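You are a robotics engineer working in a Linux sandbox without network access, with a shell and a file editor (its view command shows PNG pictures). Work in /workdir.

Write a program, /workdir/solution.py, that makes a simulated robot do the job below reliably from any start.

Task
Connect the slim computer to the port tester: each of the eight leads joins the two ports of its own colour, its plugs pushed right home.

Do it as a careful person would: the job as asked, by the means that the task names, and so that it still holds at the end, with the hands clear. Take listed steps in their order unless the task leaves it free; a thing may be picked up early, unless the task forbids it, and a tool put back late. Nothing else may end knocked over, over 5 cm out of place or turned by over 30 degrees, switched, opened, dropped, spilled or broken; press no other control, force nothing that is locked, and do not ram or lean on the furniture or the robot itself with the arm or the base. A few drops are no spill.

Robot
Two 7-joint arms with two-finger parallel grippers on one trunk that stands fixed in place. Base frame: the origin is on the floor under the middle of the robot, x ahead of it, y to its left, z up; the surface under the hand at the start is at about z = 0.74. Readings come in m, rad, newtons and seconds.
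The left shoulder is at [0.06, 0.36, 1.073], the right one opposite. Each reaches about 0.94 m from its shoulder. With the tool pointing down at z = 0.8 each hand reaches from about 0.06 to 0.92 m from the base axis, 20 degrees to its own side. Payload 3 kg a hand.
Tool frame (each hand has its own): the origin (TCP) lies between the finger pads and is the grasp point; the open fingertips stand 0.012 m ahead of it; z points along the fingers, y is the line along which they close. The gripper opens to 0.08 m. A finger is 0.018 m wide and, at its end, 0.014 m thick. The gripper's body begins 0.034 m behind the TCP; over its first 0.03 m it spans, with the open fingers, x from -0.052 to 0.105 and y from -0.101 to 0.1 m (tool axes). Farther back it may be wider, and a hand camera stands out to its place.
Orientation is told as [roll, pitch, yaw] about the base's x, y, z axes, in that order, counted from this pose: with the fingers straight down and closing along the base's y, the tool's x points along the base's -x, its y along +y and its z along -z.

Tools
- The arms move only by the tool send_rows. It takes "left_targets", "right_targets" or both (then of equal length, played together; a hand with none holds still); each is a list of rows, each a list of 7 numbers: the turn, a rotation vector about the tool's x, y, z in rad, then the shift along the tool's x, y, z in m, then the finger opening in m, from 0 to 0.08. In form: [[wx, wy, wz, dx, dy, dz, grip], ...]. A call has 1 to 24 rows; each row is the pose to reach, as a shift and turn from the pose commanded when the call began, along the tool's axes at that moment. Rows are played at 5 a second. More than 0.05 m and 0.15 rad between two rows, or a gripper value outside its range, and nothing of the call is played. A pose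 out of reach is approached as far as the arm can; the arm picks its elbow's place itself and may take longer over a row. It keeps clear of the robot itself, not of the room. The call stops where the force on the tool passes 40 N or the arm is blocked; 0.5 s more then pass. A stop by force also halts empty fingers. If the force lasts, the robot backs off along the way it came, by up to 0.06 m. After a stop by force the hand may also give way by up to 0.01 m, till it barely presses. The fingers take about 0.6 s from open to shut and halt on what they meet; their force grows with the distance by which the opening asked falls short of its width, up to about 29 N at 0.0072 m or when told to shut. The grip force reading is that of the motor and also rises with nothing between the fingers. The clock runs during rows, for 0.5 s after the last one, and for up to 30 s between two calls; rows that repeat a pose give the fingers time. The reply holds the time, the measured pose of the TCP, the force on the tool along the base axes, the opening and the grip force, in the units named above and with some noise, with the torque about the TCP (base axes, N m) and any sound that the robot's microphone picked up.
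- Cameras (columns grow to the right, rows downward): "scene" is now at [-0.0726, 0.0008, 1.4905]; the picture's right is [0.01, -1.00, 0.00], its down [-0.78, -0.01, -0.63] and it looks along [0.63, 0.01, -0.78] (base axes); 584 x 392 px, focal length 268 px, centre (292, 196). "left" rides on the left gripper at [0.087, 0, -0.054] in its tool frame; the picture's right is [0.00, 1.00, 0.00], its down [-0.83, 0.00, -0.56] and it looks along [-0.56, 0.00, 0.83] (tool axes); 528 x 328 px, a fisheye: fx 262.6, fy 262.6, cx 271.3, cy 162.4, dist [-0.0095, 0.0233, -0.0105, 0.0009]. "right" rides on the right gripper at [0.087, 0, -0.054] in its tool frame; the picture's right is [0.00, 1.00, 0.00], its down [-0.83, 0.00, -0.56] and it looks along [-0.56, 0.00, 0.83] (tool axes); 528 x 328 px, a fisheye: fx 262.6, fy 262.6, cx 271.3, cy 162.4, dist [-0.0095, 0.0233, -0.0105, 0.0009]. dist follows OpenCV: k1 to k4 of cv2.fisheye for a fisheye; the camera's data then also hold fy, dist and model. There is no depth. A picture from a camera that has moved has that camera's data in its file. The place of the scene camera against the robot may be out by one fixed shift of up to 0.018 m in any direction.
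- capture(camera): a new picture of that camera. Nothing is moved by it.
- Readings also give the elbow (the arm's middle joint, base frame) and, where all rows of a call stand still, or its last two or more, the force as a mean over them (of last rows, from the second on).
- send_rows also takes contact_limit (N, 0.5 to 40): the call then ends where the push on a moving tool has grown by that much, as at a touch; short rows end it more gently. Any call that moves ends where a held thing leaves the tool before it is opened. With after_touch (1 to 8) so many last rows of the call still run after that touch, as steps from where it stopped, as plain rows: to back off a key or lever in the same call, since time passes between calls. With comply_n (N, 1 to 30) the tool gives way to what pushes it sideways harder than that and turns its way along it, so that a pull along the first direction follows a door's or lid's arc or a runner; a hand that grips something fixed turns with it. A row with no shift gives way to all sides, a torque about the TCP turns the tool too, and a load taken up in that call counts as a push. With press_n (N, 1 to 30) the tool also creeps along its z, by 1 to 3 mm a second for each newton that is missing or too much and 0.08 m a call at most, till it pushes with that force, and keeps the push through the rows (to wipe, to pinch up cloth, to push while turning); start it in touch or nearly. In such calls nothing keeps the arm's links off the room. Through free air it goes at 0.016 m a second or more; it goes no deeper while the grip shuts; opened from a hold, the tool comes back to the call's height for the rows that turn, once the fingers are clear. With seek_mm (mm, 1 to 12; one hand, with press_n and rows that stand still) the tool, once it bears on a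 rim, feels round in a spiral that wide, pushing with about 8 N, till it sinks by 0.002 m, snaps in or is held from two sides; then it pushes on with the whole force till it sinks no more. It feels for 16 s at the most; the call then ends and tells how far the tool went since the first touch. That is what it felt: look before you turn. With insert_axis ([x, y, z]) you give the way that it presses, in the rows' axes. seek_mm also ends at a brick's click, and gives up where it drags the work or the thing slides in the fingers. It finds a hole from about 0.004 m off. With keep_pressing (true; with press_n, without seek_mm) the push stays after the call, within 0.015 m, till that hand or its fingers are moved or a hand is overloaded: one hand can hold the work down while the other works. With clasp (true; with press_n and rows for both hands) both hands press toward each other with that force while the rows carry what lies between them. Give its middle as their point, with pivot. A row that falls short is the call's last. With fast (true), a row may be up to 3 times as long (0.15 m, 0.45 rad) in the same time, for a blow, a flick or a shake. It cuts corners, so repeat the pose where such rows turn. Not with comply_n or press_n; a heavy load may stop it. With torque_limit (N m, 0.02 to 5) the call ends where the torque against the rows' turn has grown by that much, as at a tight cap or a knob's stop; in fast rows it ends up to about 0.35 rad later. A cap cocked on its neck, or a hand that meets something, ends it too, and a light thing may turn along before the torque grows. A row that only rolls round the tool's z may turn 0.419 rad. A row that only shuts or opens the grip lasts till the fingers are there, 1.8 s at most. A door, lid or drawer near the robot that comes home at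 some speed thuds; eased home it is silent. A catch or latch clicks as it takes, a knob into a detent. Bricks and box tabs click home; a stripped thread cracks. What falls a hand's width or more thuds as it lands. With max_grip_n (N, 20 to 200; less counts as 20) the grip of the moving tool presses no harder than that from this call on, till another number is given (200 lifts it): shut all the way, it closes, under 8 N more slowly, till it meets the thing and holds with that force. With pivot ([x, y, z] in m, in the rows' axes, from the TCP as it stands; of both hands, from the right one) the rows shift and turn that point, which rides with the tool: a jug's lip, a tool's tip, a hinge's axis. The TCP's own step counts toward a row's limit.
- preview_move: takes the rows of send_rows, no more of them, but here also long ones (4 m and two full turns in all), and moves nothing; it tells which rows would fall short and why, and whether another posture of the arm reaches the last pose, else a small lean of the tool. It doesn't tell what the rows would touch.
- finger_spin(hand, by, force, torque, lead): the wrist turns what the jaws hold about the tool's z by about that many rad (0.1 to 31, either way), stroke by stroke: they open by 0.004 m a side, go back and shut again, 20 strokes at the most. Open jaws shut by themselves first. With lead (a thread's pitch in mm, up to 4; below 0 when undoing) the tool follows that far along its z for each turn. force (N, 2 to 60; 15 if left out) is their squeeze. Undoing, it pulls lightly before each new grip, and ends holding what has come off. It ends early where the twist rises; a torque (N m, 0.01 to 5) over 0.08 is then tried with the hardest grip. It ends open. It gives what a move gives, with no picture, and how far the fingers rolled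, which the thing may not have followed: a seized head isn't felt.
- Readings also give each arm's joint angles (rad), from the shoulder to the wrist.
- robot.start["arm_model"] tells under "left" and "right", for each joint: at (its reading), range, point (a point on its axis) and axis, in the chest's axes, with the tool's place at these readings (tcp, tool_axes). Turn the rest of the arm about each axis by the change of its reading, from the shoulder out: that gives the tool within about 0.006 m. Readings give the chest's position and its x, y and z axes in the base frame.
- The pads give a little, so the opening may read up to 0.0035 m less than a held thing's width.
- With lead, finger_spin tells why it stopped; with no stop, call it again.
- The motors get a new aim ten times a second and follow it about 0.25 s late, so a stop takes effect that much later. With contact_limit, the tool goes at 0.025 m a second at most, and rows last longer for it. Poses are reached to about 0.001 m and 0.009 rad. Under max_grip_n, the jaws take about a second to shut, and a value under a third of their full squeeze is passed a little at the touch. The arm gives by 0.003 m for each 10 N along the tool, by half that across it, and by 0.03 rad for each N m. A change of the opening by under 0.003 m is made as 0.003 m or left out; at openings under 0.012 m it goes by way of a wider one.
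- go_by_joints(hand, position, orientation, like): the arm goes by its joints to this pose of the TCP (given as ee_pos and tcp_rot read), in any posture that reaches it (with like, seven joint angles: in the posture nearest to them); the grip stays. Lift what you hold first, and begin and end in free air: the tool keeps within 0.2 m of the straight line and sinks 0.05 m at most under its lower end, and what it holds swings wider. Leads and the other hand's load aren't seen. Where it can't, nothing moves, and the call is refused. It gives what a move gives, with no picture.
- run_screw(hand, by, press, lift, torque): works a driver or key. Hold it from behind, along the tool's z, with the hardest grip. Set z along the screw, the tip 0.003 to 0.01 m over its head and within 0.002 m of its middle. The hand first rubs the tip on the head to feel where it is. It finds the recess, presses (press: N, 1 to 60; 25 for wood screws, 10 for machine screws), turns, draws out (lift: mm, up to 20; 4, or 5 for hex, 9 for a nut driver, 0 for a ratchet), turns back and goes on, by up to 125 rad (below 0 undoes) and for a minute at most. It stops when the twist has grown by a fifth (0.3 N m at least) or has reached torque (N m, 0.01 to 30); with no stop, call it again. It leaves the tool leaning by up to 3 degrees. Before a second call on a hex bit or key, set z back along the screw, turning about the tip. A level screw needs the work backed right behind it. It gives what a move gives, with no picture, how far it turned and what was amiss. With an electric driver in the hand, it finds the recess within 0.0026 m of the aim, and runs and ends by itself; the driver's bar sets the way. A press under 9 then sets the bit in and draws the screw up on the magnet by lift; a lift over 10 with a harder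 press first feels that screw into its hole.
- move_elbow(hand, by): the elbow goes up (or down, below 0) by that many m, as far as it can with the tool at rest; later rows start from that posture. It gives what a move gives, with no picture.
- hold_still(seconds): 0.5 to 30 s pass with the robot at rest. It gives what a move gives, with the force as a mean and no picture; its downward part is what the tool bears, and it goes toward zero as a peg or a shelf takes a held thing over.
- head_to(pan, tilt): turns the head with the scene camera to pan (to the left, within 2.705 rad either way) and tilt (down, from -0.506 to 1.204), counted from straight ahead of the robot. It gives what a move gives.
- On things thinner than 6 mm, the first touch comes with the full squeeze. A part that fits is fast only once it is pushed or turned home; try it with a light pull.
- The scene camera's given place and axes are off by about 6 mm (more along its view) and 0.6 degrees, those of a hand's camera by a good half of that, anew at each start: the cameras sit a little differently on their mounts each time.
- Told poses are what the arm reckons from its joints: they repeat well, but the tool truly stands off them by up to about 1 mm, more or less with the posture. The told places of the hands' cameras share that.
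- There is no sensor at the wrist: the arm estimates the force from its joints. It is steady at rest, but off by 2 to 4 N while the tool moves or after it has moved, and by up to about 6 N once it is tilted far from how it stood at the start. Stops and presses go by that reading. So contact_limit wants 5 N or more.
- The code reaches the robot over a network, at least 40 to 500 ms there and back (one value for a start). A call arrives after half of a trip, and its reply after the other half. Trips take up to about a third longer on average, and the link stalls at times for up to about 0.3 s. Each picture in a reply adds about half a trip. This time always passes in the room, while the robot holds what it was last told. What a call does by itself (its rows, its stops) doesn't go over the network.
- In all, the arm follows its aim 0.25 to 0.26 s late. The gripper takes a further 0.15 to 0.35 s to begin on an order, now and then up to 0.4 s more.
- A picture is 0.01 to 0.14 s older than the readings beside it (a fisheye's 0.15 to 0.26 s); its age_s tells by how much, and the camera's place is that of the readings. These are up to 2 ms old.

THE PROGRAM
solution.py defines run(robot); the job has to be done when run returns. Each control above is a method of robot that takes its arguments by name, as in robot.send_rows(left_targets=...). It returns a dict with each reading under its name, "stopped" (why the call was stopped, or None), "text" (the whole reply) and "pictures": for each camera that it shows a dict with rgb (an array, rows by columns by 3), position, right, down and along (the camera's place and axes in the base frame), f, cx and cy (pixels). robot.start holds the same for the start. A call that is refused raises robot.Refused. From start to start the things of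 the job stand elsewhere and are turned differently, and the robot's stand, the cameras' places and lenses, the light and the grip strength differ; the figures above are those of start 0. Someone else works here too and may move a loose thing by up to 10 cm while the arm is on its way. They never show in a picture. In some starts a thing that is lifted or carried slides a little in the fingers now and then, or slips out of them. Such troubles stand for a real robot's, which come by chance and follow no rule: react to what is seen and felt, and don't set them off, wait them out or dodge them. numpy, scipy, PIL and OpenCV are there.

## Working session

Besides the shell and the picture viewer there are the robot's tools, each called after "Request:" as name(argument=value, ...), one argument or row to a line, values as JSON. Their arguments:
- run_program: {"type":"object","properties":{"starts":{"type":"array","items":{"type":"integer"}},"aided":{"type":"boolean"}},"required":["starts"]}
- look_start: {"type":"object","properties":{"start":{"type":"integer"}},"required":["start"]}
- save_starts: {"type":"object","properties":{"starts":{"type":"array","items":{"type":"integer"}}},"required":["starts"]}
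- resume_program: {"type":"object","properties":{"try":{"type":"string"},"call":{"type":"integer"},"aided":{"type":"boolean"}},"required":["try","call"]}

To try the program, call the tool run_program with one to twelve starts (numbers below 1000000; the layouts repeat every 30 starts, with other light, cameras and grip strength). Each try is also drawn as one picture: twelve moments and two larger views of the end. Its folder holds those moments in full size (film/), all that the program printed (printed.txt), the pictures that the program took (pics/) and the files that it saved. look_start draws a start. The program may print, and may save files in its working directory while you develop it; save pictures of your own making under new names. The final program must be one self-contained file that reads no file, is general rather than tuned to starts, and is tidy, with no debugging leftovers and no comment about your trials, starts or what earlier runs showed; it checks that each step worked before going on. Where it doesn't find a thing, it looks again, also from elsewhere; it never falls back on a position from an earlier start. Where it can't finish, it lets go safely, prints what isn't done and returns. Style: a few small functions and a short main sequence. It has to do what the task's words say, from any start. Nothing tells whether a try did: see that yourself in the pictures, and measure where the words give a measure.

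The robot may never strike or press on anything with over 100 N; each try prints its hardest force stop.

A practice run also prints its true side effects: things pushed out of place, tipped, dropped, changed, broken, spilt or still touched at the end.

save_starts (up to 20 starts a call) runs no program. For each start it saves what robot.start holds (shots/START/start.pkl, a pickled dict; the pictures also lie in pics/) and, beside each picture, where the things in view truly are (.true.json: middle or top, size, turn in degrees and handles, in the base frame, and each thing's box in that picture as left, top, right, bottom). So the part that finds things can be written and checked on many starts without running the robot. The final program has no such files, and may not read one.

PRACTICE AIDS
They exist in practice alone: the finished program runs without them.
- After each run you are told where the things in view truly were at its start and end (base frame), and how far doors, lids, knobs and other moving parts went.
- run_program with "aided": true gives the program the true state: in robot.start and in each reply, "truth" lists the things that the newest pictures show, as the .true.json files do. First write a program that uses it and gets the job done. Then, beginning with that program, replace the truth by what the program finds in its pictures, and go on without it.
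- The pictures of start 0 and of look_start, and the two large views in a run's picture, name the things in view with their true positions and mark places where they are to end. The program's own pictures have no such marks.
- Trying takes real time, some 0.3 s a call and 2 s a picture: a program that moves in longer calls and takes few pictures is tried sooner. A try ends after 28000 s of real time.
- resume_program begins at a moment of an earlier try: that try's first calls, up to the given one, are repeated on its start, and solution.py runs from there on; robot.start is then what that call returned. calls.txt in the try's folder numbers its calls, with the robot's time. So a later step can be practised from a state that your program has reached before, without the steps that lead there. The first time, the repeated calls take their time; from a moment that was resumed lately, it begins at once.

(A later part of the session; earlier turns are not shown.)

```bash
cd /workdir; cat dev/p3_plug.py dev/p4_hand.py
```

```text
# ---------------------------------------------------------------- the leads

Plug = namedtuple("Plug", "colour frame score")
CLEAR = 1.15


class Plan:
    """The table from straight above, each spot from the nearest view: what colour of lead lies where."""

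    def __init__(self, views, edge, frame, xs, ys, step):
        self.frame = pose(*frame[:2, 3], TABLE + 0.007, yaw=heading(frame))
        self.step, self.corner = step, np.array([xs[0], ys[0]])
        xs, ys = np.arange(*xs, step), np.arange(*ys, step)
        self.points = place(self.frame, grid(xs, ys, [0])).reshape(len(xs), -1, 3)
        self.on_table = local(edge, self.points)[..., 0] > 0.001
        self.rgb = np.zeros(self.points.shape, np.float32); self.sum = 1e-30  # dbg
        likes, nearness = zip(*map(self.redraw, views))
        self.seen = np.float32(sum(nearness) > 0)
        self.like = sum(like * near[..., None] for like, near in zip(likes, nearness)) / (sum(nearness) + 1e-30)[..., None]
        disc = cv2.getStructuringElement(cv2.MORPH_ELLIPSE, (round(0.007 / step),) * 2)
        self.thick = cv2.morphologyEx(self.like, cv2.MORPH_OPEN, disc)

    def redraw(self, view):
        pixels = view.project(self.points)
        seen = view.shows(pixels) & self.on_table
        u, v = pixels[seen].T.astype(int)
        seen[seen] = view.hidden[v, u] == 0
        rgb = np.clip(view.sample(pixels), 0, 255)
        away = np.linalg.norm(self.points[..., :2] - view.frame[:2, 3], axis=2)
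        grey = table_grey(rgb[seen & (away < 0.25)])
        light = np.where(seen & (abs(chroma(rgb / grey)) < 0.06), rgb[..., 0] / grey[0], 1)
        sparse = percentile_filter(light[::8, ::8], 65, 13).clip(0.7, 1.3)
        light = cv2.resize(cv2.blur(sparse, (5, 5)), light.shape[::-1])
        w = (seen * np.exp(-away / 0.015))[..., None]; self.rgb = self.rgb + w * rgb; self.sum = self.sum + w  # dbg
        return likeness(rgb, light[..., None] * grey), np.float32(seen * np.exp(-away / 0.015))

    def cells(self, points):
        return ((local(self.frame, points)[..., 1::-1] - self.corner[::-1]) / self.step).astype(np.float32)

    def mark(self, plug):
        """Enter a plug's metal tip, which has no colour of its own, among the thick things."""
        kind, outline = KINDS[plug.colour], np.zeros(self.seen.shape, np.uint8)
        corners = place(plug.frame, grid([-0.005, kind.tip], np.array([-0.5, 0.5]) * (kind.width - 0.004), [0]))
        cv2.fillConvexPoly(outline, cv2.convexHull(np.int32(self.cells(corners))), 1)
        self.thick[outline > 0, COLOURS.index(plug.colour)] = 1

    def read(self, layer, points):
        cells = self.cells(points)
        found = cv2.remap(layer, cells.reshape(len(cells), -1, 2), None, cv2.INTER_LINEAR)
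        return found.reshape(points.shape[:-1] + layer.shape[2:])

    def foreign(self, layer, colour, points):
        """How much a layer shows of the other colours at these points."""
        return np.delete(self.read(layer, points), COLOURS.index(colour), -1).max(-1)

    def shows(self, plug):
        around = place(plug.frame, grid([-0.025, -0.012, 0.002], [-0.004, 0.004], [0]))
        return self.read(self.seen, around).min() > 0.5


def match_plug(plan, colour, middle):
    """The plug that best explains a thick spot of its colour."""
    kind, layer = KINDS[colour], np.ascontiguousarray(plan.like[..., COLOURS.index(colour)])
    xs, half = np.linspace(-kind.body / 2 + 0.002, kind.body / 2 - 0.002, 6), kind.width / 2
    body = grid(xs, np.linspace(0.002 - half, half - 0.002, 3), [0])
    flanks = grid(xs, [-half - 0.005, half + 0.005], [0])
    ahead = grid(kind.body / 2 + np.array([0.005, 0.012, 0.019]), [-0.003, 0, 0.003], [0])
    onward = np.array([(kind.body / 2 + far * np.cos(t), far * np.sin(t), 0) for far in (0.018, 0.026) for t in np.linspace(-0.7, 0.7, 11)])
    shoulders = grid(-kind.body / 2 - np.array([0.012, 0.018]), [-0.007, 0.007], [0])
    cable = grid(-kind.body / 2 - np.array([0.008, 0.016, 0.024, 0.032]), [-0.002, 0, 0.002], [0])
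    best = Plug(colour, pose(*middle), -1)
    for yaws, reach in ((np.arange(0, 6.28, 0.2), 0.01), (np.linspace(-0.12, 0.12, 9), 0.002)):
        frames = np.array([best.frame @ pose(yaw=yaw) for yaw in yaws])
        shifts = grid(np.linspace(-reach, reach, 9), np.linspace(-0.002, 0.002, 3), [0])

        def found(marks):
            points = np.einsum("fij,spj->fspi", frames[:, :3, :3], shifts[:, None] + marks) + best.frame[:3, 3]
            return plan.read(layer, points)

        trail = found(cable).reshape(len(yaws), -1, 4, 3).max(-1).mean(-1)
        goes_on = found(onward).reshape(len(yaws), -1, 2, 11).max(-1).min(-1)
        score = (found(body).mean(-1) + 0.5 * trail - found(flanks).mean(-1)
                 - 0.6 * found(ahead).mean(-1) - 0.4 * goes_on - 0.5 * found(shoulders).mean(-1))
        i, j = np.unravel_index(score.argmax(), score.shape)
        best = Plug(colour, frames[i] @ pose(*shifts[j]), float(score[i, j]))
    frame = best.frame @ pose(kind.body / 2)
    frame[2, 3] = TABLE + kind.height / 2
    return best._replace(frame=frame)


def find_plugs(plan, colours):
    plugs, cells = [], round(0.03 / plan.step)
    for colour in colours:
        thick = cv2.GaussianBlur(plan.like[..., COLOURS.index(colour)], (0, 0), 0.004 / plan.step)
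        for _ in range(12):
            row, column = np.unravel_index(thick.argmax(), thick.shape)
            if thick[row, column] < 0.45:
                break
            plugs.append(match_plug(plan, colour, plan.points[row, column]))
            cv2.circle(thick, (int(column), int(row)), cells, 0, -1)
    return [plug for plug in plugs if plug.score > 0.6 and plan.shows(plug)]


def trace(plan, colour, start):
    """Points on a lead's cable, and how far along it each lies from a start."""
    like, thick = (layer[..., COLOURS.index(colour)] for layer in (plan.like, plan.thick))
    thin = (cv2.blur(like, (3, 3)) > 0.3) & (cv2.dilate(thick, np.ones((5, 5))) < 0.3)
    points = np.vstack([start[:3, 3], plan.points[::3, ::3][thin[::3, ::3]]])
    tree = cKDTree(points[:, :2])
    along = dijkstra(tree.sparse_distance_matrix(tree, 0.03, output_type="coo_matrix").tocsr(), indices=0)
    return points[np.isfinite(along)], along[np.isfinite(along)]


def cable_of(plan, plug):
    return trace(plan, plug.colour, plug.frame @ pose(-0.04))


def plug_corners(kind):
    """The corners of a plug's body: a cylinder or a cuboid, with bevelled edges."""
    if kind.round:
        ring = np.exp(1j * np.arange(16) * np.pi / 8) * kind.width / 2
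        return np.array([(x, at.real, at.imag) for x in (-0.0003, 0.0003 - kind.body) for at in ring])
    half = np.array([kind.body, kind.width, kind.height]) / 2
    signs = grid(*[[-1, 1]] * 3)
    return (signs[:, None] * (half - 0.0012 * (1 - np.eye(3)))).reshape(-1, 3) - (kind.body / 2, 0, 0)


def plug_tone(rgb, grey, colour):
    """A measure of each pixel that is about one higher on a plug's body than beside it."""
    light = (rgb / grey).mean(-1)
    if colour in ("black", "white"):
        return -1.5 * light.clip(0, 0.8) if colour == "black" else 2 * np.log(light.clip(0.7))
    return likeness(rgb, grey)[..., COLOURS.index(colour)]


def plug_edges(view, plug, reach):
    """Points on the outline of a plug's body (its frame), with the pixel and the normal seen for each."""
    kind = KINDS[plug.colour]
    corners = plug_corners(kind)
    flat = view.project(place(plug.frame, corners))
    ring = cv2.convexHull(np.float32(flat), returnPoints=False)[:, 0]
    ring = np.r_[ring, ring[0]]
    lengths = np.r_[0, np.linalg.norm(np.diff(flat[ring], axis=0), axis=1).cumsum()]
    marks = np.arange(0.5, 64) / 64 * lengths[-1]
    points = np.stack([np.interp(marks, lengths, corners[ring, i]) for i in range(3)], 1)
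    along = np.diff(flat[ring], axis=0)[np.searchsorted(lengths, marks) - 1]
    normals = along[:, ::-1] * (1, -1) / np.linalg.norm(along, axis=1, keepdims=True)
    pixels = view.project(place(plug.frame, points))
    normals *= np.sign(((pixels - flat.mean(0)) * normals).sum(1))[:, None]
    steps = np.arange(-reach, reach + 0.1, 0.25)
    profile = view.sample(pixels[:, None] + steps[:, None] * normals[:, None])
    around = view.colour_at(place(plug.frame, grid(np.linspace(-0.06, 0.03, 12), np.linspace(-0.05, 0.05, 12), [0])))
    fall = np.maximum(-gaussian_filter1d(plug_tone(profile, table_grey(around), plug.colour), 2, order=1, mode="nearest"), 1e-6)
    offset = fall ** 4 @ steps / (fall ** 4).sum(1)
    beside_relief = (points[:, 0] > 0.0013 - kind.body) | (abs(points[:, 1]) > 0.0045)
    good = (fall.max(1) > 0.025) & (abs(offset) < 0.8 * reach) & beside_relief
    return points[good], (pixels + offset[:, None] * normals)[good], normals[good]


def fit_plug(views, plug):
    """The plug, flat or on its edge, fitted to its outline in several views; its score is the share of the outline found."""
    kind = KINDS[plug.colour]
    guesses = [pose(0.002), pose(-0.004)] + [pose(z=(kind.width - kind.height) / 2, roll=np.pi / 2)] * (not kind.round)
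    return max((fit_outline(views, plug._replace(frame=plug.frame @ guess)) for guess in guesses), key=lambda fit: fit.score)


def fit_outline(views, plug):
    spread = [3e-3, 3e-3, 2e-3, 1e-4 if KINDS[plug.colour].round else 0.08, 0.06, 0.1, 0.5]
    guess, change = plug.frame, np.zeros(7)
    for reach in (8, 6, 4, 3):
        edges = [plug_edges(view, plug, reach) for view in views]

        def misfit(x):
            return np.concatenate([edge_misfit(v, guess @ twist(x[:6]), e) + 4 * (x[6] - 0.45) for v, e in zip(views, edges)]) / reach

        change = solve(misfit, spread, change, rounds=3)
        found = (abs(misfit(change)) < 1.5).sum() / 64 / len(views)
        plug = Plug(plug.colour, guess @ twist(change[:6]), found - 0.1 * abs(change[6]))
    return plug


def front_edge(view, plug):
    """How much higher a held plug's front edge is seen than expected, its slope, and how far it is from straight."""
    kind = KINDS[plug.colour]
    across, heights = np.linspace(-1, 1, 15) * (kind.width / 2 - 0.003), np.arange(-0.007, 0.007, 0.0001)
    crown = np.sqrt(kind.width ** 2 / 4 - across ** 2) if kind.round else np.full(15, kind.height / 2)
    points = grid([-0.0003 if kind.round else -0.0012], across, heights).reshape(15, -1, 3) + crown[:, None, None] * (0, 0, 1)
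    rgb = view.colour_at(place(plug.frame, points))
    if plug.colour in ("black", "white"):
        unlike = np.linalg.norm(rgb - np.median(rgb[5:10, 20:45], (0, 1)), axis=2)
    else:
        unlike = -(chroma(rgb) / chroma(kind.tint)).real
    rise = gaussian_filter1d(unlike, 3, order=1).clip(1e-6)
    typical = np.median(rise, 0)
    first = np.argmax(typical > 0.4 * typical.max())
    height = heights[first + typical[first:first + 8].argmax()]
    weight = (rise * np.exp(-((heights - height) / 0.0012) ** 2)) ** 4
    found = weight @ heights / weight.sum(1)
    line = solve(lambda x: (x[0] + x[1] * across - found) / 6e-5, [0.005, 0.3], np.array([height, 0]), rounds=8)
    return *line, np.median(abs(line[0] + line[1] * across - found))


def port_gap(view, port, colour):
    """How far a plug stands out of its port, by a jack's front edge or a wider body's rear edge; None if it is gone."""
    kind, outs = KINDS[colour], np.arange(-0.002, 0.012, 0.0002)
    across, top, jack = np.linspace(-1, 1, 11) * (kind.width / 2 - 0.001), [kind.height / 2 - 0.002], kind.width < 0.011
    grey = table_grey(view.colour_at(place(port, grid(np.linspace(-0.1, -0.01, 10), np.linspace(-0.05, 0.05, 10), [-PORT_HEIGHT]))))
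    body = view.colour_at(place(port, grid(-np.arange(0.012, 0.026, 0.001), across, top)))
    note("   body", colour, round(float(likeness(body, grey)[:, COLOURS.index(colour)].mean()), 2))  # dbg
    if likeness(body, grey)[:, COLOURS.index(colour)].mean() < 0.35:
        return None
    rgb = view.colour_at(place(port, grid(-outs - (0 if jack else kind.body), across, top))).reshape(len(outs), -1, 3)
    rise = gaussian_filter1d(plug_tone(rgb, grey, colour).mean(1), 2, order=1, mode="nearest")
    return outs[rise.argmax() if jack else rise.argmin()]


def on_edge(plug):
    return abs(plug.frame[2, 1]) > 0.7


def standing_height(plug):
    return KINDS[plug.colour].width if on_edge(plug) else KINDS[plug.colour].height
# ---------------------------------------------------------------- the hands

POSTURE = [-0.7, -0.3, 0.8, 2.3, 0.35, 0.9, -0.3]
HULL = np.vstack([grid([-0.016, 0.016], np.linspace(-0.095, 0.095, 13), [0.033]),
                  grid([-0.025, 0.025], np.linspace(-0.103, 0.103, 13), [0.052]),
                  grid([-0.032, 0.032], np.linspace(-0.103, 0.103, 13), [0.075]),
                  grid([-0.07, -0.05, 0.03, 0.054], [-0.024, 0, 0.024], [0.044]),
                  np.linspace((-0.088, -0.026, 0.044), (-0.108, -0.026, 0.062), 5),
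                  np.linspace((-0.088, 0.026, 0.044), (-0.108, 0.026, 0.062), 5),
                  grid([-0.01, 0.01], [-0.027, 0.027], [-0.012, 0.005]), grid([-0.01, 0.01], [-0.04, 0.04], [0.02])])


class Stuck(Exception):
    """The job cannot go on."""


class Hand:
    """One arm with its camera and its box. Its frame has x ahead of the camera and z up the hand."""

    def __init__(self, robot, side):
        self.robot, self.side, self.out = robot, side, 1 if side == "left" else -1
        self.shoulder = pose(*robot.start["arm_model"][side]["point"][0])
        self.other = self.box = self.first_box = self.edge = None
        self.mount, self.order, self.home = np.zeros(6), [], set()
        self.grip, self.lead, self.held = OPEN, None, None
        self.heard, self.tries, self.tried, self.lies = set(), Counter(), [], {}
        self.read(robot.start)
        self.aim, self.yaw = self.tool, heading(self.tool)

    def read(self, reply):
        self.tool = pose(*reply[f"{self.side}_ee_pos"], *reply[f"{self.side}_tcp_rot"])
        self.force = np.array(reply[f"{self.side}_wrist_force"])
        self.width, self.joints = reply[f"{self.side}_width"], np.array(reply[f"{self.side}_joint angles"])
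        self.listen(reply)

    def listen(self, reply):
        """A plug snaps as it goes home and pops as it comes out."""
        sounds = "".join(line for line in reply["text"].splitlines() if line.startswith("heard"))
        self.heard.update(sound for sound in ("snap", "pop") if sound in sounds)

    def bearing(self, frame):
        """The direction from the shoulder to a pose."""
        ahead, aside = frame[:2, 3] - self.shoulder[:2, 3]
        return np.arctan2(aside, ahead)

    def numbers(self, frame, last_yaw=0.0):
        """A pose as six numbers, with the yaw counted so that the wrist gets there from the last one."""
        roll, pitch, yaw = angles(frame)
        yaws = yaw + 2 * np.pi * np.arange(-1, 2)
        strain = np.maximum(abs(self.out * (yaws - self.bearing(frame)) + 0.6) - 2.9, 0)
        return np.array([*frame[:3, 3], roll, pitch, yaws[np.argmin(abs(yaws - last_yaw) + 12 * strain)]])

    def rows(self, frames):
        changes = [between(self.aim @ FINGERS_DOWN, frame @ FINGERS_DOWN) for frame in frames]
        return [[*map(float, change[3:]), *map(float, change[:3]), float(self.grip)] for change in changes]

    def played(self, frames, reply):
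        """Take in the reply to these poses; tell whether the hand went all the way."""
        self.read(reply)
        short = f"{self.side} hand out of reach" in reply["text"] and np.linalg.norm(between(frames[-1], self.tool)) > 0.003
        self.aim = self.tool if reply["stopped"] or short else frames[-1]
        self.yaw = np.unwrap([self.yaw, *map(heading, frames), heading(self.aim)])[-1]
        return not (reply["stopped"] or short)

    def go(self, *frames, **how):
        return move({self: frames}, **how)

    def reach(self, goal):
        """Go to a pose in free air and take out what the arm misses it by."""
        arrived = self.go(goal, step=0.02, rest=1)
        miss = between(self.aim, self.tool)
        if arrived and (np.linalg.norm(miss[:3]) > 0.0009 or np.linalg.norm(miss[3:]) > 0.012):
            self.aim = self.aim @ twist(0.7 * miss)
            arrived = self.go(goal, rest=1)
        return arrived

        self.grip = opening
        return self.go(self.aim, rest=3)

    def above(self, height):
        """The present pose, at least so high over the table."""
        return raised(self.aim, max(TABLE + height - self.aim[2, 3], 0))

    def look(self):
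        reply = self.robot.capture(camera=self.side)
        self.listen(reply)
        view = View(reply["pictures"][self.side], self.mount)
        for side in (1, -1):
            span = side * (self.width / 2 + np.array([-0.002, FINGER_THICK + 0.003]))
            view.hide(self.tool, [-0.011, 0.011], span, [-FINGER_TIP - 0.002, 0.01])
            view.hide(self.tool, [-0.011, 0.011], span + side * 0.012, [0.006, 0.04])
        return view

    def port(self, colour):
        return self.box @ pose(*SLOTS[self.order.index(colour)])

    def lead_end(self, colour):
        """Where the cable of a lead ends on this hand's side, as last known."""
        if self.held:
            return self.aim @ pose(-0.02)
        if colour in self.home:
            return self.port(colour) @ pose(-0.06)
        return self.lies.get(colour, self.box @ pose(-0.2)) @ pose(-0.04)

    def pull(self):
        """How hard the lead in hand may be drawn: least when its other end is home, more when it has snagged before."""
        if self.lead in self.other.home:
            return TAUT
        return min(TAUT + 2 * self.tries[self.lead, "snag"], 2 * TAUT) if self.home or self.other.home else 3 * TAUT

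    def middle(self):
        """The frame on the table between the two boxes' faces."""
        return pose(*(self.box[:2, 3] + self.other.box[:2, 3]) / 2, TABLE, yaw=0 if self.edge is None else heading(self.edge))

    def off_shoulder(self, frame, least=0.28):
        """The pose, moved ahead if the arm cannot fold that far."""
        ahead, aside = frame[:2, 3] - self.shoulder[:2, 3]
        return pose(max(np.sqrt(max(least ** 2 - aside ** 2, 0)) - ahead, 0)) @ frame

    def fits(self, frame, margin=0.0):
        """Whether the hand can stand at a pose, clear of the boxes, their plugs and the things at the sides."""
        hull = place(frame, HULL)
        for hand in (self, self.other):
            x, y, z = local(hand.box, hull).T
            if ((x > -0.002 - margin) & (x < BOX_DEPTH) & (abs(y) < BOX_WIDTH / 2 + 0.003 + margin) & (z < TOP + 0.003)).any():
                return False
            for colour in hand.home:
                aside = abs(y - SLOTS[hand.order.index(colour), 1])
                if ((x > -0.034 - margin) & (x < 0) & (aside < 0.016 + margin) & (z < KINDS[colour].height / 2 + 0.001)).any():
                    return False
        within = abs(local(self.middle(), hull)[:, 1]).max() < ROOM + 0.04 - margin
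        return within and 0.225 + margin < apart(frame, self.shoulder) < 0.79 - margin


def move(routes, step=0.045, rest=0, **limits):
    """Take each hand through its poses, all in step; tell whether they got there."""
    hands = list(routes)
    tracks = {hand: [np.r_[hand.aim[:3, 3], angles(hand.aim)[:2], hand.yaw]] for hand in hands}
    for goals in zip(*routes.values()):
        legs = {hand: hand.numbers(goal, tracks[hand][-1][5]) - tracks[hand][-1] for hand, goal in zip(hands, goals)}
        count = max(int(max(np.linalg.norm(leg[:3]) / step, abs(leg[3:]).sum() / 0.14)) + 1 for leg in legs.values())
        for hand, leg in legs.items():
            tracks[hand] += [tracks[hand][-1] + leg * (i + 1) / count for i in range(count)]
    tracks = {hand: [pose(*at) for at in track[1:] + track[-1:] * rest] for hand, track in tracks.items()}
    for first in range(0, len(tracks[hands[0]]), 22):
        parts = {hand: track[first:first + 22] for hand, track in tracks.items()}
        reply = hands[0].robot.send_rows(**{f"{h.side}_targets": h.rows(part) for h, part in parts.items()}, **limits)
        if not all([hand.played(part, reply) for hand, part in parts.items()]):
            return False
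    return True


def haul(routes, step=0.02):
    """Move with a lead in tow; if it goes taut, stop and give it some slack."""
    starts = {hand: hand.aim for hand in routes}
    if move(routes, step, contact_limit=max(hand.pull() for hand in routes)):
        return True
    for hand in routes:
        hand.tries[hand.lead, "snag"] += 1
    note("TAUT", *[x for h in routes for x in (h.side, h.numbers(starts[h])[:3].round(3), h.numbers(h.aim).round(3), h.force)])  # dbg
    for h in routes: h.look()  # dbg
    move({hand: [pose(*0.25 * (start - hand.aim)[:3, 3]) @ hand.aim] for hand, start in starts.items()}, step=0.02)
    return False


def parking_spot(hand):
    return pose(0.48, hand.out * 0.5, TABLE + 0.28)


def park(*hands):
    """Take the hands out of the way, and the arms back to their usual posture."""
    move({hand: [hand.above(0.2), parking_spot(hand)] for hand in hands}, step=0.04)
    for hand in hands:
        if abs(hand.joints - POSTURE).max() > 0.9:
            with suppress(hand.robot.Refused):
                position = parking_spot(hand)[:3, 3].tolist()
                hand.read(hand.robot.go_by_joints(hand=hand.side, position=position, orientation=[0, 0, 0], like=POSTURE))
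                hand.aim, hand.yaw = hand.tool, heading(hand.tool)


def box_looks(hand):
    return [pose(x, hand.out * y, TABLE + 0.26) for x, y in ((0.55, 0.16), (0.62, 0.1), (0.48, 0.22), (0.66, 0.2))]


def study_box(hand, first_look):
    """Find the hand's box, read its colours and calibrate the camera on it."""
    hand.go(first_look, rest=2)
    box, score = spot_box(hand.look(), pose(*first_look[:2, 3] + (0.12, 0), TABLE + PORT_HEIGHT), wide=True)
    if score < 3 or hand.out * box[1, 3] < 0:
        return False
    views, boxes, order = [], [], None
    for stand in BOX_VIEWS:
        hand.go(level(box) @ pose(*stand), rest=2)
        views.append(hand.look())
        boxes.append(locate_box(views[-1], boxes[0] if boxes else box, order)[0])
        box = pose(*boxes[0][:2, 3], TABLE + PORT_HEIGHT, yaw=heading(boxes[0]))
        order = port_colours(views[0], boxes[0])
    hand.go(hand.above(0.2))
    mount, box, error = calibrate(views, boxes)
    note(hand.side, round(score, 1), "".join(c[:3] for c in order), np.round(mount * 1000, 1), hand.numbers(box), round(error, 2), np.max([agreement(v, box, order) for v in views], 0).round(1))  # dbg
    if error < 0.45 and agreement(views[0], box, order).mean() > 0.6 and abs(box[2, 3] - TABLE - PORT_HEIGHT) < 0.016:
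        hand.mount, hand.box, hand.first_box, hand.order = mount, box, box, order
    return hand.box is not None


def follow_box(hand, view):
    """Bring the box's frame up to date, searching ever wider; tell whether the view shows the box."""
    box, support = fit_box(view, hand.box, KNOWN_BOX)
    for yaw, enough in ((0, 90), (0.55, 45), (-0.55, 45)):
        if support < enough or agreement(view, box, hand.order).mean() < 0.3:
            box, support = locate_box(view, hand.box @ pose(yaw=yaw), hand.order, wide=True)
    note("box", hand.side, support, np.round(between(hand.box, box) * 1000, 1), round(float(agreement(view, box, hand.order).mean()), 2))  # dbg
    if support < 45 or agreement(view, box, hand.order).mean() < 0.3:
        return False
    hand.box = box
    return True
```

```bash
cd /workdir; cat dev/p5_look.py dev/p6_ways.py
```

```text
# ---------------------------------------------------------------- looking at the table

def table_plan(hand, views, frame, xs, ys, step):
    """A plan of the table and the plugs on it, leaving out the boxes and what is plugged into them."""
    for view in views:
        for owner in (hand, hand.other):
            view.hide(owner.box, [-0.002, BOX_DEPTH], np.linspace(-0.5, 0.5, 5) * BOX_WIDTH, [0.003 - PORT_HEIGHT, TOP])
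            for colour in owner.home:
                view.hide(owner.port(colour), [-0.04, 0], np.array([-0.5, 0.5]) * (KINDS[colour].width + 0.003), [-0.007, 0.007])
    plan = Plan(views, hand.edge, frame, xs, ys, step)
    plugs = sorted(find_plugs(plan, COLOURS), key=lambda plug: -plug.score)
    plugs = [plug for plug in plugs if abs(local(hand.middle(), plug.frame[:3, 3])[1]) < ROOM + 0.02]
    for plug in plugs:
        if plug.score > CLEAR:
            plan.mark(plug)
    dump_plan(plan, plugs)  # dbg
    return plan, plugs


def look_at_port(hand, colour):
    """Look down along the box's face at a port, for the gap between it and its plug."""
    hand.grip = OPEN
    hand.go(hand.above(0.12), level(hand.port(colour)) @ pose(0, -hand.out * 0.045, 0.08, yaw=-hand.out * np.pi / 2), rest=2)
    view = hand.look()
    box = fit_box(view, hand.box, [3e-3, 1e-3, 1e-3, 1e-3, 1e-3, 0.02])[0]
    gap = port_gap(view, box @ pose(*SLOTS[hand.order.index(colour)]), colour)
    note("   seat", hand.side, colour, gap and round(gap * 1000, 1))  # dbg
    return gap


def look_down(hands, back, aside):
    spots = {hand: hand.middle() @ pose(-back, hand.out * aside, 0.17, pitch=0.35) for hand in hands}
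    for hand in hands:
        hand.grip = OPEN
    move({hand: [hand.above(0.15), spot] for hand, spot in spots.items()}, rest=2)
    return [hand.look() for hand in hands]


def find_edge(hands):
    """Find the table's front edge, where its grey gives way to the dark floor."""
    lines = [hands[0].middle() @ pose(yaw=yaw) @ pose(back) for yaw in np.linspace(-0.2, 0.2, 41) for back in np.arange(-0.4, -0.24, 0.002)]
    contrast = 0
    for hand, view in zip(hands, look_down(hands, 0.19, 0.25)):
        marks = grid([-0.008, -0.002, 0.002, 0.008], hand.out * np.linspace(0.05, 0.4, 20), [0])
        light = view.colour_at(np.array([place(line, marks) for line in lines])).mean(-1).reshape(-1, 4, 20)
        contrast += np.median(light[:, 2:].sum(1) - light[:, :2].sum(1), 1)
    for hand in hands:
        hand.edge = lines[contrast.argmax()]
    note("table edge", hands[0].numbers(hands[0].edge), contrast.max())  # dbg


def survey(hands):
    """Look over the whole table with both hands, and again from elsewhere if a plug is missing."""
    views = look_down(hands, 0.19, 0.25) + look_down(hands, 0.03, 0.25)
    for hand, view in zip(hands, views[2:]):
        if not follow_box(hand, view):
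            park(hand.other)
            if not any(hand.go(look, rest=2) and follow_box(hand, hand.look()) for look in box_looks(hand)):
                raise Stuck(f"The box on the {hand.side} is lost from sight.")
            park(hand)
    loose = Counter(colour for hand in hands for colour in COLOURS if colour not in hand.home)
    area = hands[0].middle(), (-0.36, 0.12), (-ROOM - 0.05, ROOM + 0.05), 0.001
    plan, plugs = table_plan(hands[0], views, *area)
    if loose - Counter(plug.colour for plug in plugs if plug.score > CLEAR):
        plan, plugs = table_plan(hands[0], views + look_down(hands, 0.02, 0.34) + look_down(hands, 0.12, 0.19), *area)
    return plan, plugs


def overlap(hand, plan, plugs):
    """How far the right and the left end of the hand's box stand over the leads; a hidden stretch is taken as straight."""
    depths = [(-1, -1)]
    for colour in {plug.colour for plug in plugs}:
        points = np.vstack([cable_of(plan, plug)[0] for plug in plugs if plug.colour == colour])
        x, y, _ = local(level(hand.box), points).T
        depths.append(np.interp([-BOX_WIDTH / 2, BOX_WIDTH / 2], np.sort(y), x[np.argsort(y)]))
    return np.max(depths, 0)


def examine(hand, plug):
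    """Look at a plug from close by, from two sides: its exact pose and a plan of what lies round it."""
    spot, views = pose(*plug.frame[:2, 3], TABLE + 0.1, yaw=heading(plug.frame)), []
    stand = spot @ (pose(-0.045, yaw=np.pi) if np.cos(heading(spot) - hand.bearing(spot)) < -0.7 else pose(0.03))
    for side in (-1, 1):
        hand.go(hand.off_shoulder(stand @ pose(0, side * 0.06, pitch=0.3)), rest=2)
        note("   joints", hand.joints)  # dbg
        views.append(hand.look())
    plan, plugs = table_plan(hand, views, spot, (-0.13, 0.06), (-0.08, 0.08), 0.0007)
    for seen in plugs:
        if seen.colour == plug.colour and apart(seen.frame, spot) < 0.045:
            return settled(fit_plug(views, seen), plan), plan
    return None, plan


def settled(plug, plan):
    """The plug, laid level on the table unless it is seen to rest on something."""
    kind, half = KINDS[plug.colour], standing_height(plug) / 2
    ends = place(plug.frame, [(0, 0, 0), (-kind.body, 0, 0)])[:, 2] - TABLE - half
    beneath = place(level(plug.frame), grid(np.arange(-0.055, kind.tip, 0.002), np.linspace(-1, 1, 12) * (kind.width / 2 + 0.003), [0]))
    note("fit", plug.colour, round(plug.score, 2), plug.frame[:3, 3], angles(plug.frame), round(crowding(plan, plug.colour, beneath), 1), np.round(ends * 1000, 1))  # dbg
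    if ends.max() > (0.002 if crowding(plan, plug.colour, beneath) > 0.3 else 0.005):
        return plug
    return plug._replace(frame=pose(*plug.frame[:2, 3], TABLE + half, roll=on_edge(plug) * np.pi / 2, yaw=heading(plug.frame)))


def crowding(plan, colour, points):
    """0 where no other lead lies at these points, 1 for a cable and 3 for a plug."""
    plugs, cables = (np.sort(plan.foreign(layer, colour, points))[-6:].mean() for layer in (plan.thick, plan.like))
    return float(2 * ramp(plugs, 0.25, 0.6) + ramp(cables, 0.25, 0.6))
# ---------------------------------------------------------------- ways to get at a plug

Way = namedtuple("Way", "deed cost frame width end direct", defaults=(None, None, False))


def grasp_at(plan, plug, back, pitch, skew):
    """The grasp so far behind a plug's shoulder; it costs more where the fingers come down on other leads."""
    kind, yaw = KINDS[plug.colour], heading(plug.frame) + skew
    width = kind.width if back < kind.body + FINGER_WIDE / 2 else RELIEF_WIDTH
    width = (width + FINGER_WIDE * abs(np.sin(skew))) / np.cos(skew)
    x, y, z = place(plug.frame, (-back, 0, 0))
    beside = width / 2 + np.linspace(0.002, FINGER_THICK + 0.005, 12)
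    crowd = crowding(plan, plug.colour, place(pose(x, y, z, yaw=yaw), grid(np.linspace(-0.011, 0.011, 12), np.r_[-beside, beside], [0])))
    tips = max(z - standing_height(plug) / 2 + 0.0015, min(TABLE + CABLE, z - 0.0017) if crowd > 0.3 else 0)
    z = tips + FINGER_TIP * np.cos(pitch) + FINGER_WIDE / 2 * np.sin(pitch)
    return Way("move", crowd + 0.6 * pitch + abs(skew), pose(x, y, z, pitch=pitch, yaw=yaw), width)


def overhung(hand, frame):
    """Whether the cables of plugs that are home may hang over a place."""
    offsets = [local(owner.port(colour), frame[:3, 3]) * (1, owner.out, 1) for owner in (hand, hand.other) for colour in owner.home]
    return any(ahead > -0.1 and -0.12 < outward < 0.04 for ahead, outward, _ in offsets)


def has_wide_neighbour(hand, colour):
    """Whether a plug that is home leaves no room for a finger beside this one's body."""
    beside = [KINDS[other].width for other in hand.home if abs(hand.order.index(other) - hand.order.index(colour)) == 1]
    return PORT_PITCH - (KINDS[colour].width + max(beside, default=0)) / 2 < FINGER_THICK + 0.0008


def grasps(hand, plan, plug):
    """The grasps that the hand has room for: to insert the plug with, or only to move it."""
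    body, by_relief = KINDS[plug.colour].body, has_wide_neighbour(hand, plug.colour)
    backs = [body - 0.005, body - 0.009, body - 0.001, body - 0.012, body + 0.002, 0.006, 0.001, body + FINGER_WIDE / 2 + 0.002]
    for rank, back in enumerate(backs):
        leans = [(pitch, 0) for pitch in (0, 0.17, 0.34, 0.5) if pitch < 0.17 + 40 * back]
        leans += [(0, skew) for skew in (0.4, -0.4, 0.8, -0.8) if 0.01 < back < body]
        way = next((way for way in (grasp_at(plan, plug, back, *lean) for lean in leans) if hand.fits(way.frame)), None)
        if way:
            way = way._replace(cost=way.cost * (1 + 2 * overhung(hand, way.frame)))
            pitch, on_relief = angles(way.frame)[1] - angles(plug.frame)[1], way.width == RELIEF_WIDTH
            yield way._replace(cost=way.cost + 0.03 * rank + 1.2 + on_relief)
            most = 0.12 if on_relief else -1 if by_relief else min((back - 0.013) / 0.024, 0.4)
            direct = -0.35 < pitch < most and not on_edge(plug)
            if (direct or pitch < 0.1 and back > 0.022 and not on_relief) and way.width <= KINDS[plug.colour].width and not beside_box(hand, plug):
                extra = 0.5 * (on_relief and not by_relief) if direct else 0.9 - 30 * min(back - 0.022, 0.005)
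                yield way._replace(deed="insert", cost=way.cost + 0.03 * rank + extra, direct=direct)


def nearest_box(hand, plug):
    return level(min(hand.box, hand.other.box, key=lambda box: apart(box, plug.frame)))


def beside_box(hand, plug):
    """Whether a plug lies so far back that its lead passes under a box."""
    return local(nearest_box(hand, plug), place(plug.frame, (-0.04, 0, 0)))[0] > -0.005


def rakes(hand, plan, plug):
    """The strokes of the fingertips that draw a plug away from a box, if it lies too near one to be grasped."""
    kind, box = KINDS[plug.colour], nearest_box(hand, plug)
    held = pose(*place(plug.frame, (-0.03, 0, 0))[:2], TABLE + 0.0135, yaw=heading(plug.frame))
    clear = [length for length in np.arange(0, 0.16, 0.005) if hand.fits(pose(*-length * box[:3, 0]) @ held, 0.004)]
    if not clear or clear[0] == 0 or beside_box(hand, plug):
        return
    far_side = local(box, place(plug.frame, grid([-0.036, 0], [-kind.width / 2, kind.width / 2], [0])))[:, 0].max()
    ahead, side, _ = local(box, place(plug.frame, (-0.02, 0, 0)))
    lane = grid(np.arange(ahead - clear[0] - 0.035, far_side + 0.025, 0.002), side + np.linspace(-0.02, 0.035, 14) * hand.out, [0])
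    crowd, on_top = crowding(plan, plug.colour, place(box, lane)), standing_height(plug) - 0.002

    def fingertips(near_edge, height, pitch):
        return box @ pose(near_edge, side, TABLE + height - box[2, 3], pitch=pitch) @ pose(FINGER_WIDE / 2, 0, FINGER_TIP)

    for cost, near_edge, height in ((0.8, far_side + 0.004, 0), (1.0, far_side + 0.001, 0), (1.3, ahead - 0.003, on_top),
                                    (1.4, ahead - 0.009, on_top), (1.5, ahead - 0.014, on_top)):
        start = next(filter(hand.fits, (fingertips(near_edge, height or low, pitch) for pitch, low in ((0, 0.005), (-0.2, 0.002), (-0.4, 0.002)))), None)
        if start is not None:
            yield Way("rake", cost + crowd + 6 * overhung(hand, held), start, end=fingertips(near_edge - clear[0] - 0.022, height or 0.005, 0))


def tugs(hand, plan, plug):
    """The grasps of a plug's cable by which the plug can be lifted out into the open."""
    points, along = cable_of(plan, plug)
    for length in np.arange(0.02, min(along.max() - 0.03, 0.25), 0.01):
        ahead, behind = (points[np.argsort(abs(along - length - side))[:5]].mean(0) for side in (-0.008, 0.008))
        frame = pose(*(ahead + behind)[:2] / 2, TABLE + FINGER_TIP + 0.001, yaw=np.arctan2(*(ahead - behind)[1::-1]))
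        footprint = place(frame, grid(np.linspace(-0.011, 0.011, 12), np.linspace(-0.026, 0.026, 27), [0]))
        between_pads = place(frame, grid(np.linspace(-0.014, 0.014, 15), np.linspace(-0.011, 0.011, 12), [0]))
        if hand.fits(frame, 0.003) and np.linalg.norm(points - frame[:3, 3], axis=1).min() < 0.008:
            crowd = crowding(plan, plug.colour, footprint) + 3 * crowding(plan, plug.colour, between_pads)
            yield Way("tug", 2.5 + 8 * length + crowd, frame, CABLE, end=pose(-0.04 - length))


def cheapest(hand, plug, ways, barred):
    """The best of the ways to deal with a plug; a deed grows dearer each time it is tried, most of all in the same place."""
    def weighed(way):
        repeats = sum(apart(way.frame, frame) < 0.005 for frame in hand.tried)
        return way._replace(cost=way.cost + 0.8 * hand.tries[plug.colour, way.deed] + repeats)

    return min((weighed(way) for way in ways if not (barred and way.deed == "insert")), key=lambda way: way.cost, default=None)


def free_spot(hand, plan, colour):
    """A place on the table where a plug has room round it, can be grasped and keeps its lead nearly straight."""
    spots = place(hand.middle(), grid(np.arange(-0.29, -0.035, 0.005), hand.out * np.arange(0.1, 0.4, 0.01), [0]))
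    spots = spots[local(hand.edge, spots)[:, 0] > 0.04]
    facing = pose(yaw=heading(hand.middle()) + hand.out * np.pi / 2)
    worth = -0.05 * np.linalg.norm(spots - hand.aim[:3, 3], axis=1)
    for layer, enough, length in ((plan.like, 0.03, 0.04), (plan.thick, 0.04, 0.04), (plan.thick, 0.015, 0.14)):
        taken = (np.delete(layer, COLOURS.index(colour), -1).max(-1) > 0.4) | (plan.seen == 0)
        room = cv2.distanceTransform(np.uint8(~taken), cv2.DIST_L2, 3) * plan.step
        worth += plan.read(room, spots[:, None] + place(facing, grid(-np.arange(0, length + 0.01, 0.02), [0], [0]))).min(1).clip(0, enough)
    span = np.linalg.norm(place(facing, (-0.04, 0, 0)) + spots - hand.other.lead_end(colour)[:3, 3], axis=1)
    least, most = (0.35, LEAD - 0.1) if hand.other.held or colour in hand.other.home else (LEAD - 0.06, LEAD - 0.01)
    worth -= 0.5 * (span - most).clip(0) + 0.3 * (least - span).clip(0)
    spots = [pose(*spot) @ facing for spot in spots[np.argsort(-worth)[:600]]]
    return next((spot for spot in spots if hand.fits(spot @ pose(-0.035, 0, 0.013), 0.012)), spots[0])
```

```bash
cd /workdir; cat dev/p7_handle.py
```

```text
# ---------------------------------------------------------------- handling a plug

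Held = namedtuple("Held", "colour frame width square ready")


def seize(hand, plug, way, play=0.006):
    """Come down on a plug and shut the fingers; tell whether they hold it."""
    hand.grip = way.width + play
    hand.go(hand.above(0.09), raised(way.frame, 0.075))
    if not hand.reach(raised(way.frame, 0.016)):
        return False
    hand.go(way.frame, step=0.003, rest=1, contact_limit=9)
    miss = between(way.frame, hand.tool)
    note("down", np.round(miss * 1000, 1), hand.force, hand.joints)  # dbg
    if np.linalg.norm(miss[:3]) > 0.0025:
        hand.look()  # dbg
        spread(hand)
        hand.look()  # dbg
        return False
    return shut_on(hand, plug, way)


def shut_on(hand, plug, way):
    """Shut the fingers and note how the plug sits in them."""
    kind, frame = KINDS[plug.colour], plug.frame
    if way.width == RELIEF_WIDTH:
        grip_relief(hand)
        frame = frame @ pose(kind.body + FINGER_WIDE / 2 + 0.0005 + local(frame, hand.tool[:3, 3])[0])
    else:
        hand.set_grip(0)
    frame = np.linalg.inv(hand.tool) @ frame
    (x, _, z), (roll, pitch, _) = frame[:3, 3], angles(frame)
    square = -0.0018 < hand.width - way.width < 0.0008
    hand.held = Held(plug.colour, pose(x, 0, z, roll * (way.width == RELIEF_WIDTH and abs(roll) < 0.3), pitch), hand.width, square, square and way.direct)
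    note("took", hand.side, plug.colour, hand.width, np.array([x, z, roll, pitch]), hand.force)  # dbg
    if not square: hand.look()  # dbg
    return holds(hand)


def grip_relief(hand):
    """Shut the fingers on a strain relief, right up against the plug's body, where it is thickest."""
    last = 0
    for _ in range(3):
        hand.set_grip(RELIEF_WIDTH + 0.003)
        hand.go(hand.aim @ pose(0.003), step=0.002, rest=1)
        hand.set_grip(0)
        note("   relief", hand.width)  # dbg
        if hand.width > RELIEF_WIDTH - 0.0005 or hand.width < last + 0.00015:
            break
        last = hand.width


def spread(hand):
    """Draw aside whatever the fingertips have come down on."""
    hand.go(raised(hand.tool, -0.002))
    hand.set_grip(hand.width + 0.04)


def holds(hand):
    return hand.held is not None and hand.width > 0.0045


def holds_ready(hand):
    """Whether the plug was taken fit to be inserted, and still sits so."""
    return holds(hand) and hand.held.ready and abs(hand.width - hand.held.width) < 0.0015


def carrying(hand, frame):
    """The hand's pose that puts the held plug at a frame."""
    return frame @ np.linalg.inv(hand.held.frame)


def let_go(hand):
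    """Open the fingers and leave the table; if a lead is caught on them, work it loose."""
    hand.held = None
    for opening in (np.clip(hand.width + 0.006, 0.012, OPEN), 0.04, 0.012, OPEN):
        hand.set_grip(opening)
        if haul({hand: [hand.above(0.2), parking_spot(hand)]}):
            break
    park(hand)


def put_down(hand, spot):
    """Carry the held plug low over the table, first away from the boxes, and lay it down as near a spot as its lead allows."""
    kind = KINDS[hand.held.colour]
    at = carrying(hand, pose(*spot[:2, 3], TABLE + (kind.height if hand.held.square else kind.width) / 2 + 0.0005, yaw=heading(spot)))
    over = raised(at, 0.055)
    clear = pose(min(over[0, 3], hand.aim[0, 3]), hand.aim[1, 3], over[2, 3], pitch=angles(hand.aim)[1], yaw=heading(hand.aim))
    haul({hand: [clear, over, raised(at, 0.015)]})
    hand.go(raised(hand.aim, at[2, 3] - hand.aim[2, 3]), step=0.004, contact_limit=8)
    hand.lies[hand.held.colour] = level(hand.tool @ hand.held.frame)
    note("put", hand.numbers(at), np.round(between(at, hand.tool) * 1000, 1), hand.width)  # dbg


def rake(hand, way):
    hand.grip = 0.006
    hand.go(hand.above(0.11), raised(way.frame, 0.1))
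    if hand.reach(raised(way.frame, 0.02)):
        hand.go(way.frame, step=0.004, rest=1, contact_limit=12)
        note("rake down", np.round(between(way.frame, hand.tool) * 1000, 1), hand.force, round(apart(way.frame, way.end), 3))  # dbg
        hand.look()  # dbg
        hand.go(raised(way.end, max(hand.tool[2, 3] - way.end[2, 3] - 0.002, 0)), step=0.008, contact_limit=20)
        hand.look()  # dbg
    hand.go(raised(hand.aim, 0.015), step=0.005)


def tethered(hand, frame, length):
    """The pose, drawn in so that this much cable reaches it if the lead's other end is home."""
    offset = (frame - hand.other.lead_end(hand.lead))[:3, 3]
    return pose(*offset * min(length / np.linalg.norm(offset) - 1, 0)) @ frame if hand.lead in hand.other.home else frame


def tug(hand, way, spot):
    """Lift a plug by its cable and lower it onto a spot."""
    hand.grip = 0.018
    if hand.go(hand.above(0.11), raised(way.frame, 0.09), raised(way.frame, 0.03), step=0.03):
        hand.go(way.frame, step=0.003, rest=1, contact_limit=9)
        hand.set_grip(0)
        note("tug", hand.width, np.round(between(way.frame, hand.tool) * 1000, 1), hand.numbers(way.frame), hand.numbers(spot), way.end[0, 3])  # dbg
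        hand.look()  # dbg
        lifted, down, height = raised(hand.aim, 0.04), raised(spot @ way.end, 0.03), min(-way.end[0, 3], 0.2)
        halfway = pose(*(lifted + down)[:2, 3] / 2, TABLE + 0.03 + height, yaw=heading(lifted))
        route = [tethered(hand, frame, LEAD + way.end[0, 3] - 0.04) for frame in (halfway, raised(down @ pose(0.03), height), down)]
        if hand.width > 0.0015:
            haul({hand: [lifted, *route]}, step=0.003)
        hand.look()  # dbg


def ease_back(hand, plan, plugs):
    """If the hand's box stands on a lead, push it back just far enough; tell whether it did."""
    lifted = place(hand.box, SLOTS[[0, -1]])[:, 2].max() - TABLE - PORT_HEIGHT
    right, left = overlap(hand, plan, plugs)
    length = min(max(right, left, 0) + 0.01, 0.036 - apart(hand.box, hand.first_box))
    note("overlap", hand.side, np.round(np.array([right, left, lifted, length]) * 1000, 1))  # dbg
    if hand.home or hand.tries["box"] >= 3 or length < 0.005 or lifted < 0.0022:
        return False
    touch = level(hand.box) @ pose(0, np.clip(left - right, -0.04, 0.04), 0.016)
    before, after = (touch @ pose(ahead, pitch=-0.5) @ pose(-FINGER_WIDE / 2, 0, FINGER_TIP) for ahead in (-0.01, length + 0.004))
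    park(hand.other)
    hand.grip = 0
    hand.go(hand.above(0.15), raised(before, 0.07), before, step=0.025)
    hand.tries["box"] += 1 if hand.go(after, step=0.003, rest=1, contact_limit=33) else 3
    note("shoved", np.round((hand.tool - after)[:3, 3] * 1000, 1), hand.force)  # dbg
    hand.go(before, step=0.015)
    return True


def regrip(hand):
    """The other hand takes the held plug by its nose, which squares it, turns it flat if it is on edge and gives it back."""
    helper, colour = hand.other, hand.held.colour
    kind, meeting = KINDS[colour], hand.middle() @ pose(-0.17, hand.out * 0.12, 0.13, pitch=-0.75, yaw=-hand.out * np.pi / 2)
    overlap = min(-np.linalg.inv(hand.held.frame)[0, 3] - FINGER_WIDE / 2 - 0.006, 0.014)
    nose = pose(FINGER_TIP - overlap, pitch=np.pi / 2) @ pose(yaw=hand.out * np.pi / 2)
    helper.grip, hand.held = 0.032, hand.held._replace(ready=False)
    if hand.joints[5] < 0.9:  # a wrist this straight would flip over on the way
        hand.read(hand.robot.move_elbow(hand=hand.side, by=-0.13))
    if not (hand.go(hand.above(0.12), carrying(hand, meeting), step=0.02, rest=2, contact_limit=hand.pull() + 6) and holds(hand)):
        return False
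    meeting = hand.tool @ hand.held.frame
    if helper.go(meeting @ pose(0.07) @ nose, step=0.03) and helper.reach(meeting @ nose):
        helper.set_grip(0)
        note("regrip", helper.width, hand.width, np.round(between(meeting @ nose, helper.tool) * 1000, 1), helper.force, helper.joints, hand.joints)  # dbg
        helper.look()  # dbg
        if helper.width > kind.height - 0.003:
            hand.set_grip(0.032)
            hand.held = None
            helper.go(helper.aim, rest=2)
            turn = hand.out * np.pi / 2 * (not kind.round and helper.width > (kind.width + kind.height) / 2 - 0.0007)
            helper.go(*(helper.aim @ pose(yaw=yaw) for yaw in np.linspace(0, turn, 14)), rest=2)
            plug = Plug(colour, helper.tool @ np.linalg.inv(nose @ pose(yaw=turn)), 1)
            by_relief = has_wide_neighbour(hand, colour)
            back = kind.body + FINGER_WIDE / 2 + 0.002 if by_relief else max(kind.body - 0.005, overlap + FINGER_WIDE / 2 + 0.006)
            way = Way("insert", 0, plug.frame @ pose(-back, 0, FINGER_TIP - 0.005), RELIEF_WIDTH if by_relief else kind.width, direct=True)
            hand.reach(way.frame)
            note("regrip2", helper.width, turn, helper.joints)  # dbg
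            hand.look()  # dbg
            shut_on(hand, plug, way)
        helper.set_grip(0.032)
    helper.go(helper.aim @ pose(z=0.07), step=0.015)
    park(helper)
    return holds_ready(hand) and gather([hand])


def gather(hands):
    """Carry the held plugs together to where they wait in front of their boxes."""
    waits = {hand: carrying(hand, hand.middle() @ pose(-0.13, hand.out * 0.22, 0.09, yaw=hand.out * 0.6)) for hand in hands}
    return haul({hand: [pose(*0.2 * (wait - hand.aim)[:2, 3]) @ hand.above(0.09), wait] for hand, wait in waits.items()})


def check_grip(hand, view):
    """Allow for what the held plug has moved in the fingers; tell whether it is fit to be inserted."""
    held = hand.held
    higher, roll, ragged = front_edge(view, Plug(held.colour, hand.tool @ held.frame, 1))
    note("   edge", round(higher * 1000, 1), round(roll, 3), round(ragged * 1000, 2))  # dbg
    flat, doubt = not KINDS[held.colour].round, 0.01 if hand.width < 0.007 else 0.025
    if abs(higher) > 0.0035 or flat and (ragged > 0.00025 or abs(roll) > 0.18):
        return False
    higher, roll = higher - np.clip(higher, -0.0007, 0.0007), roll - np.clip(roll, -doubt, doubt)
    hand.held = held._replace(frame=held.frame @ pose(z=higher, roll=flat * roll))
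    return True


def push(hand, home, latched=False):
    """Push the held plug straight in, step by step, and wiggle it if it jams; tell how far it is past home."""
    hand.heard.discard("snap")
    axis, idle, rim = hand.box[:3, 0], hand.force, 0.002 - KINDS[hand.held.colour].tip
    ahead = depth = (hand.aim - home)[:3, 3] @ axis
    jams = 0
    for _ in range(20):
        force, gain = (idle - hand.force) @ axis, (hand.tool - home)[:3, 3] @ axis - depth
        depth, jams = depth + gain, jams + 1 if force > 16.5 and gain < 0.0005 else 0
        note("   push", np.round(ahead * 1000, 1), np.round((hand.tool - home)[:3, 3] @ hand.box[:3, :3] * 1000, 1), np.round(hand.force @ hand.box[:3, :3], 1), hand.width, jams)  # dbg
        if depth > 0.0035 or jams == 3 or force > (12 if latched or "snap" in hand.heard else 11 if depth < rim else 30):
            break
        if jams:
            hand.go(*(pose(*hand.box[:3, 1:3] @ (np.cos(t), 1.5 * np.sin(t)) * 0.0012) @ hand.aim for t in np.arange(9) * np.pi / 4), hand.aim)
        step = np.clip((20 - force) / 2800, 0, 0.002)
        ahead += step
        if not hand.go(raised(pose(*ahead * axis) @ home, SAG * max(force + 1400 * step, 0)), rest=1):
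            break
    hand.go(hand.tool, rest=1)
    return depth


def feel_way_in(hand):
    """Try the port's middle and then round it; tell whether the plug snapped home."""
    colour = hand.held.colour
    for offset in ((0, 0), (0, 0.0015), (0, -0.0015), (0.0015, 0), (-0.0015, 0)):
        port = hand.port(colour) @ pose(0, *offset)
        if not hand.reach(carrying(hand, port @ pose(-KINDS[colour].tip - 0.002))) or not holds_ready(hand):
            break
        depth = push(hand, carrying(hand, port))
        note("pushed", hand.side, colour, offset, round(depth * 1000, 1), hand.heard)  # dbg
        if "snap" in hand.heard or depth > 0:
            return "snap" in hand.heard
        hand.look()  # dbg
    return False


def release(hand):
    """Open the fingers no wider than the neighbouring plugs allow, and slip them off upward."""
    hand.set_grip(max(hand.width + 0.0031, 0.016 if hand.width < 0.007 else 0.012) if hand.held else hand.grip)
    hand.held = None
    hand.go(raised(hand.aim, 0.024), step=0.004)
    note("   off", hand.force)  # dbg


def plug_in(hand):
    """Put the held plug into its port, let go of it and park; if it will not snap home, go back to wait."""
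    colour = hand.held.colour
    tip = KINDS[colour].tip
    hover = raised(carrying(hand, hand.port(colour) @ pose(-0.025)), 0.065)
    if haul({hand: [hover]}) and hand.go(hover, rest=1) and holds_ready(hand):
        view = hand.look()
        if follow_box(hand, view) and check_grip(hand, view):
            if haul({hand: [carrying(hand, hand.port(colour) @ pose(-tip - 0.008))]}) and feel_way_in(hand):
                hand.home.add(colour)
                release(hand)
                park(hand)
                return True
            hand.go(pose(*-(tip + 0.012) * hand.box[:3, 0]) @ hand.aim, step=0.005)
    gather([hand])
    return False


def press_home(hand, colour, gap):
    """Take a plug that has crept out of its port by its strain relief and push it back; tell whether it was there."""
    plug = Plug(colour, hand.port(colour) @ pose(-gap), 1)
    way = Way("insert", 0, plug.frame @ pose(-0.04, 0, FINGER_TIP - 0.006), RELIEF_WIDTH)
    hand.grip = 0.016
    hand.go(hand.above(0.12), raised(way.frame, 0.07), raised(way.frame, 0.02), step=0.02)
    note("PRESS", hand.side, colour, gap)  # dbg
    if hand.go(way.frame, step=0.003, rest=1, contact_limit=9) and shut_on(hand, plug, way):
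        push(hand, carrying(hand, hand.port(colour)), latched=gap < 0.004)
    there = hand.width > 0.002
    release(hand)
    return there
```

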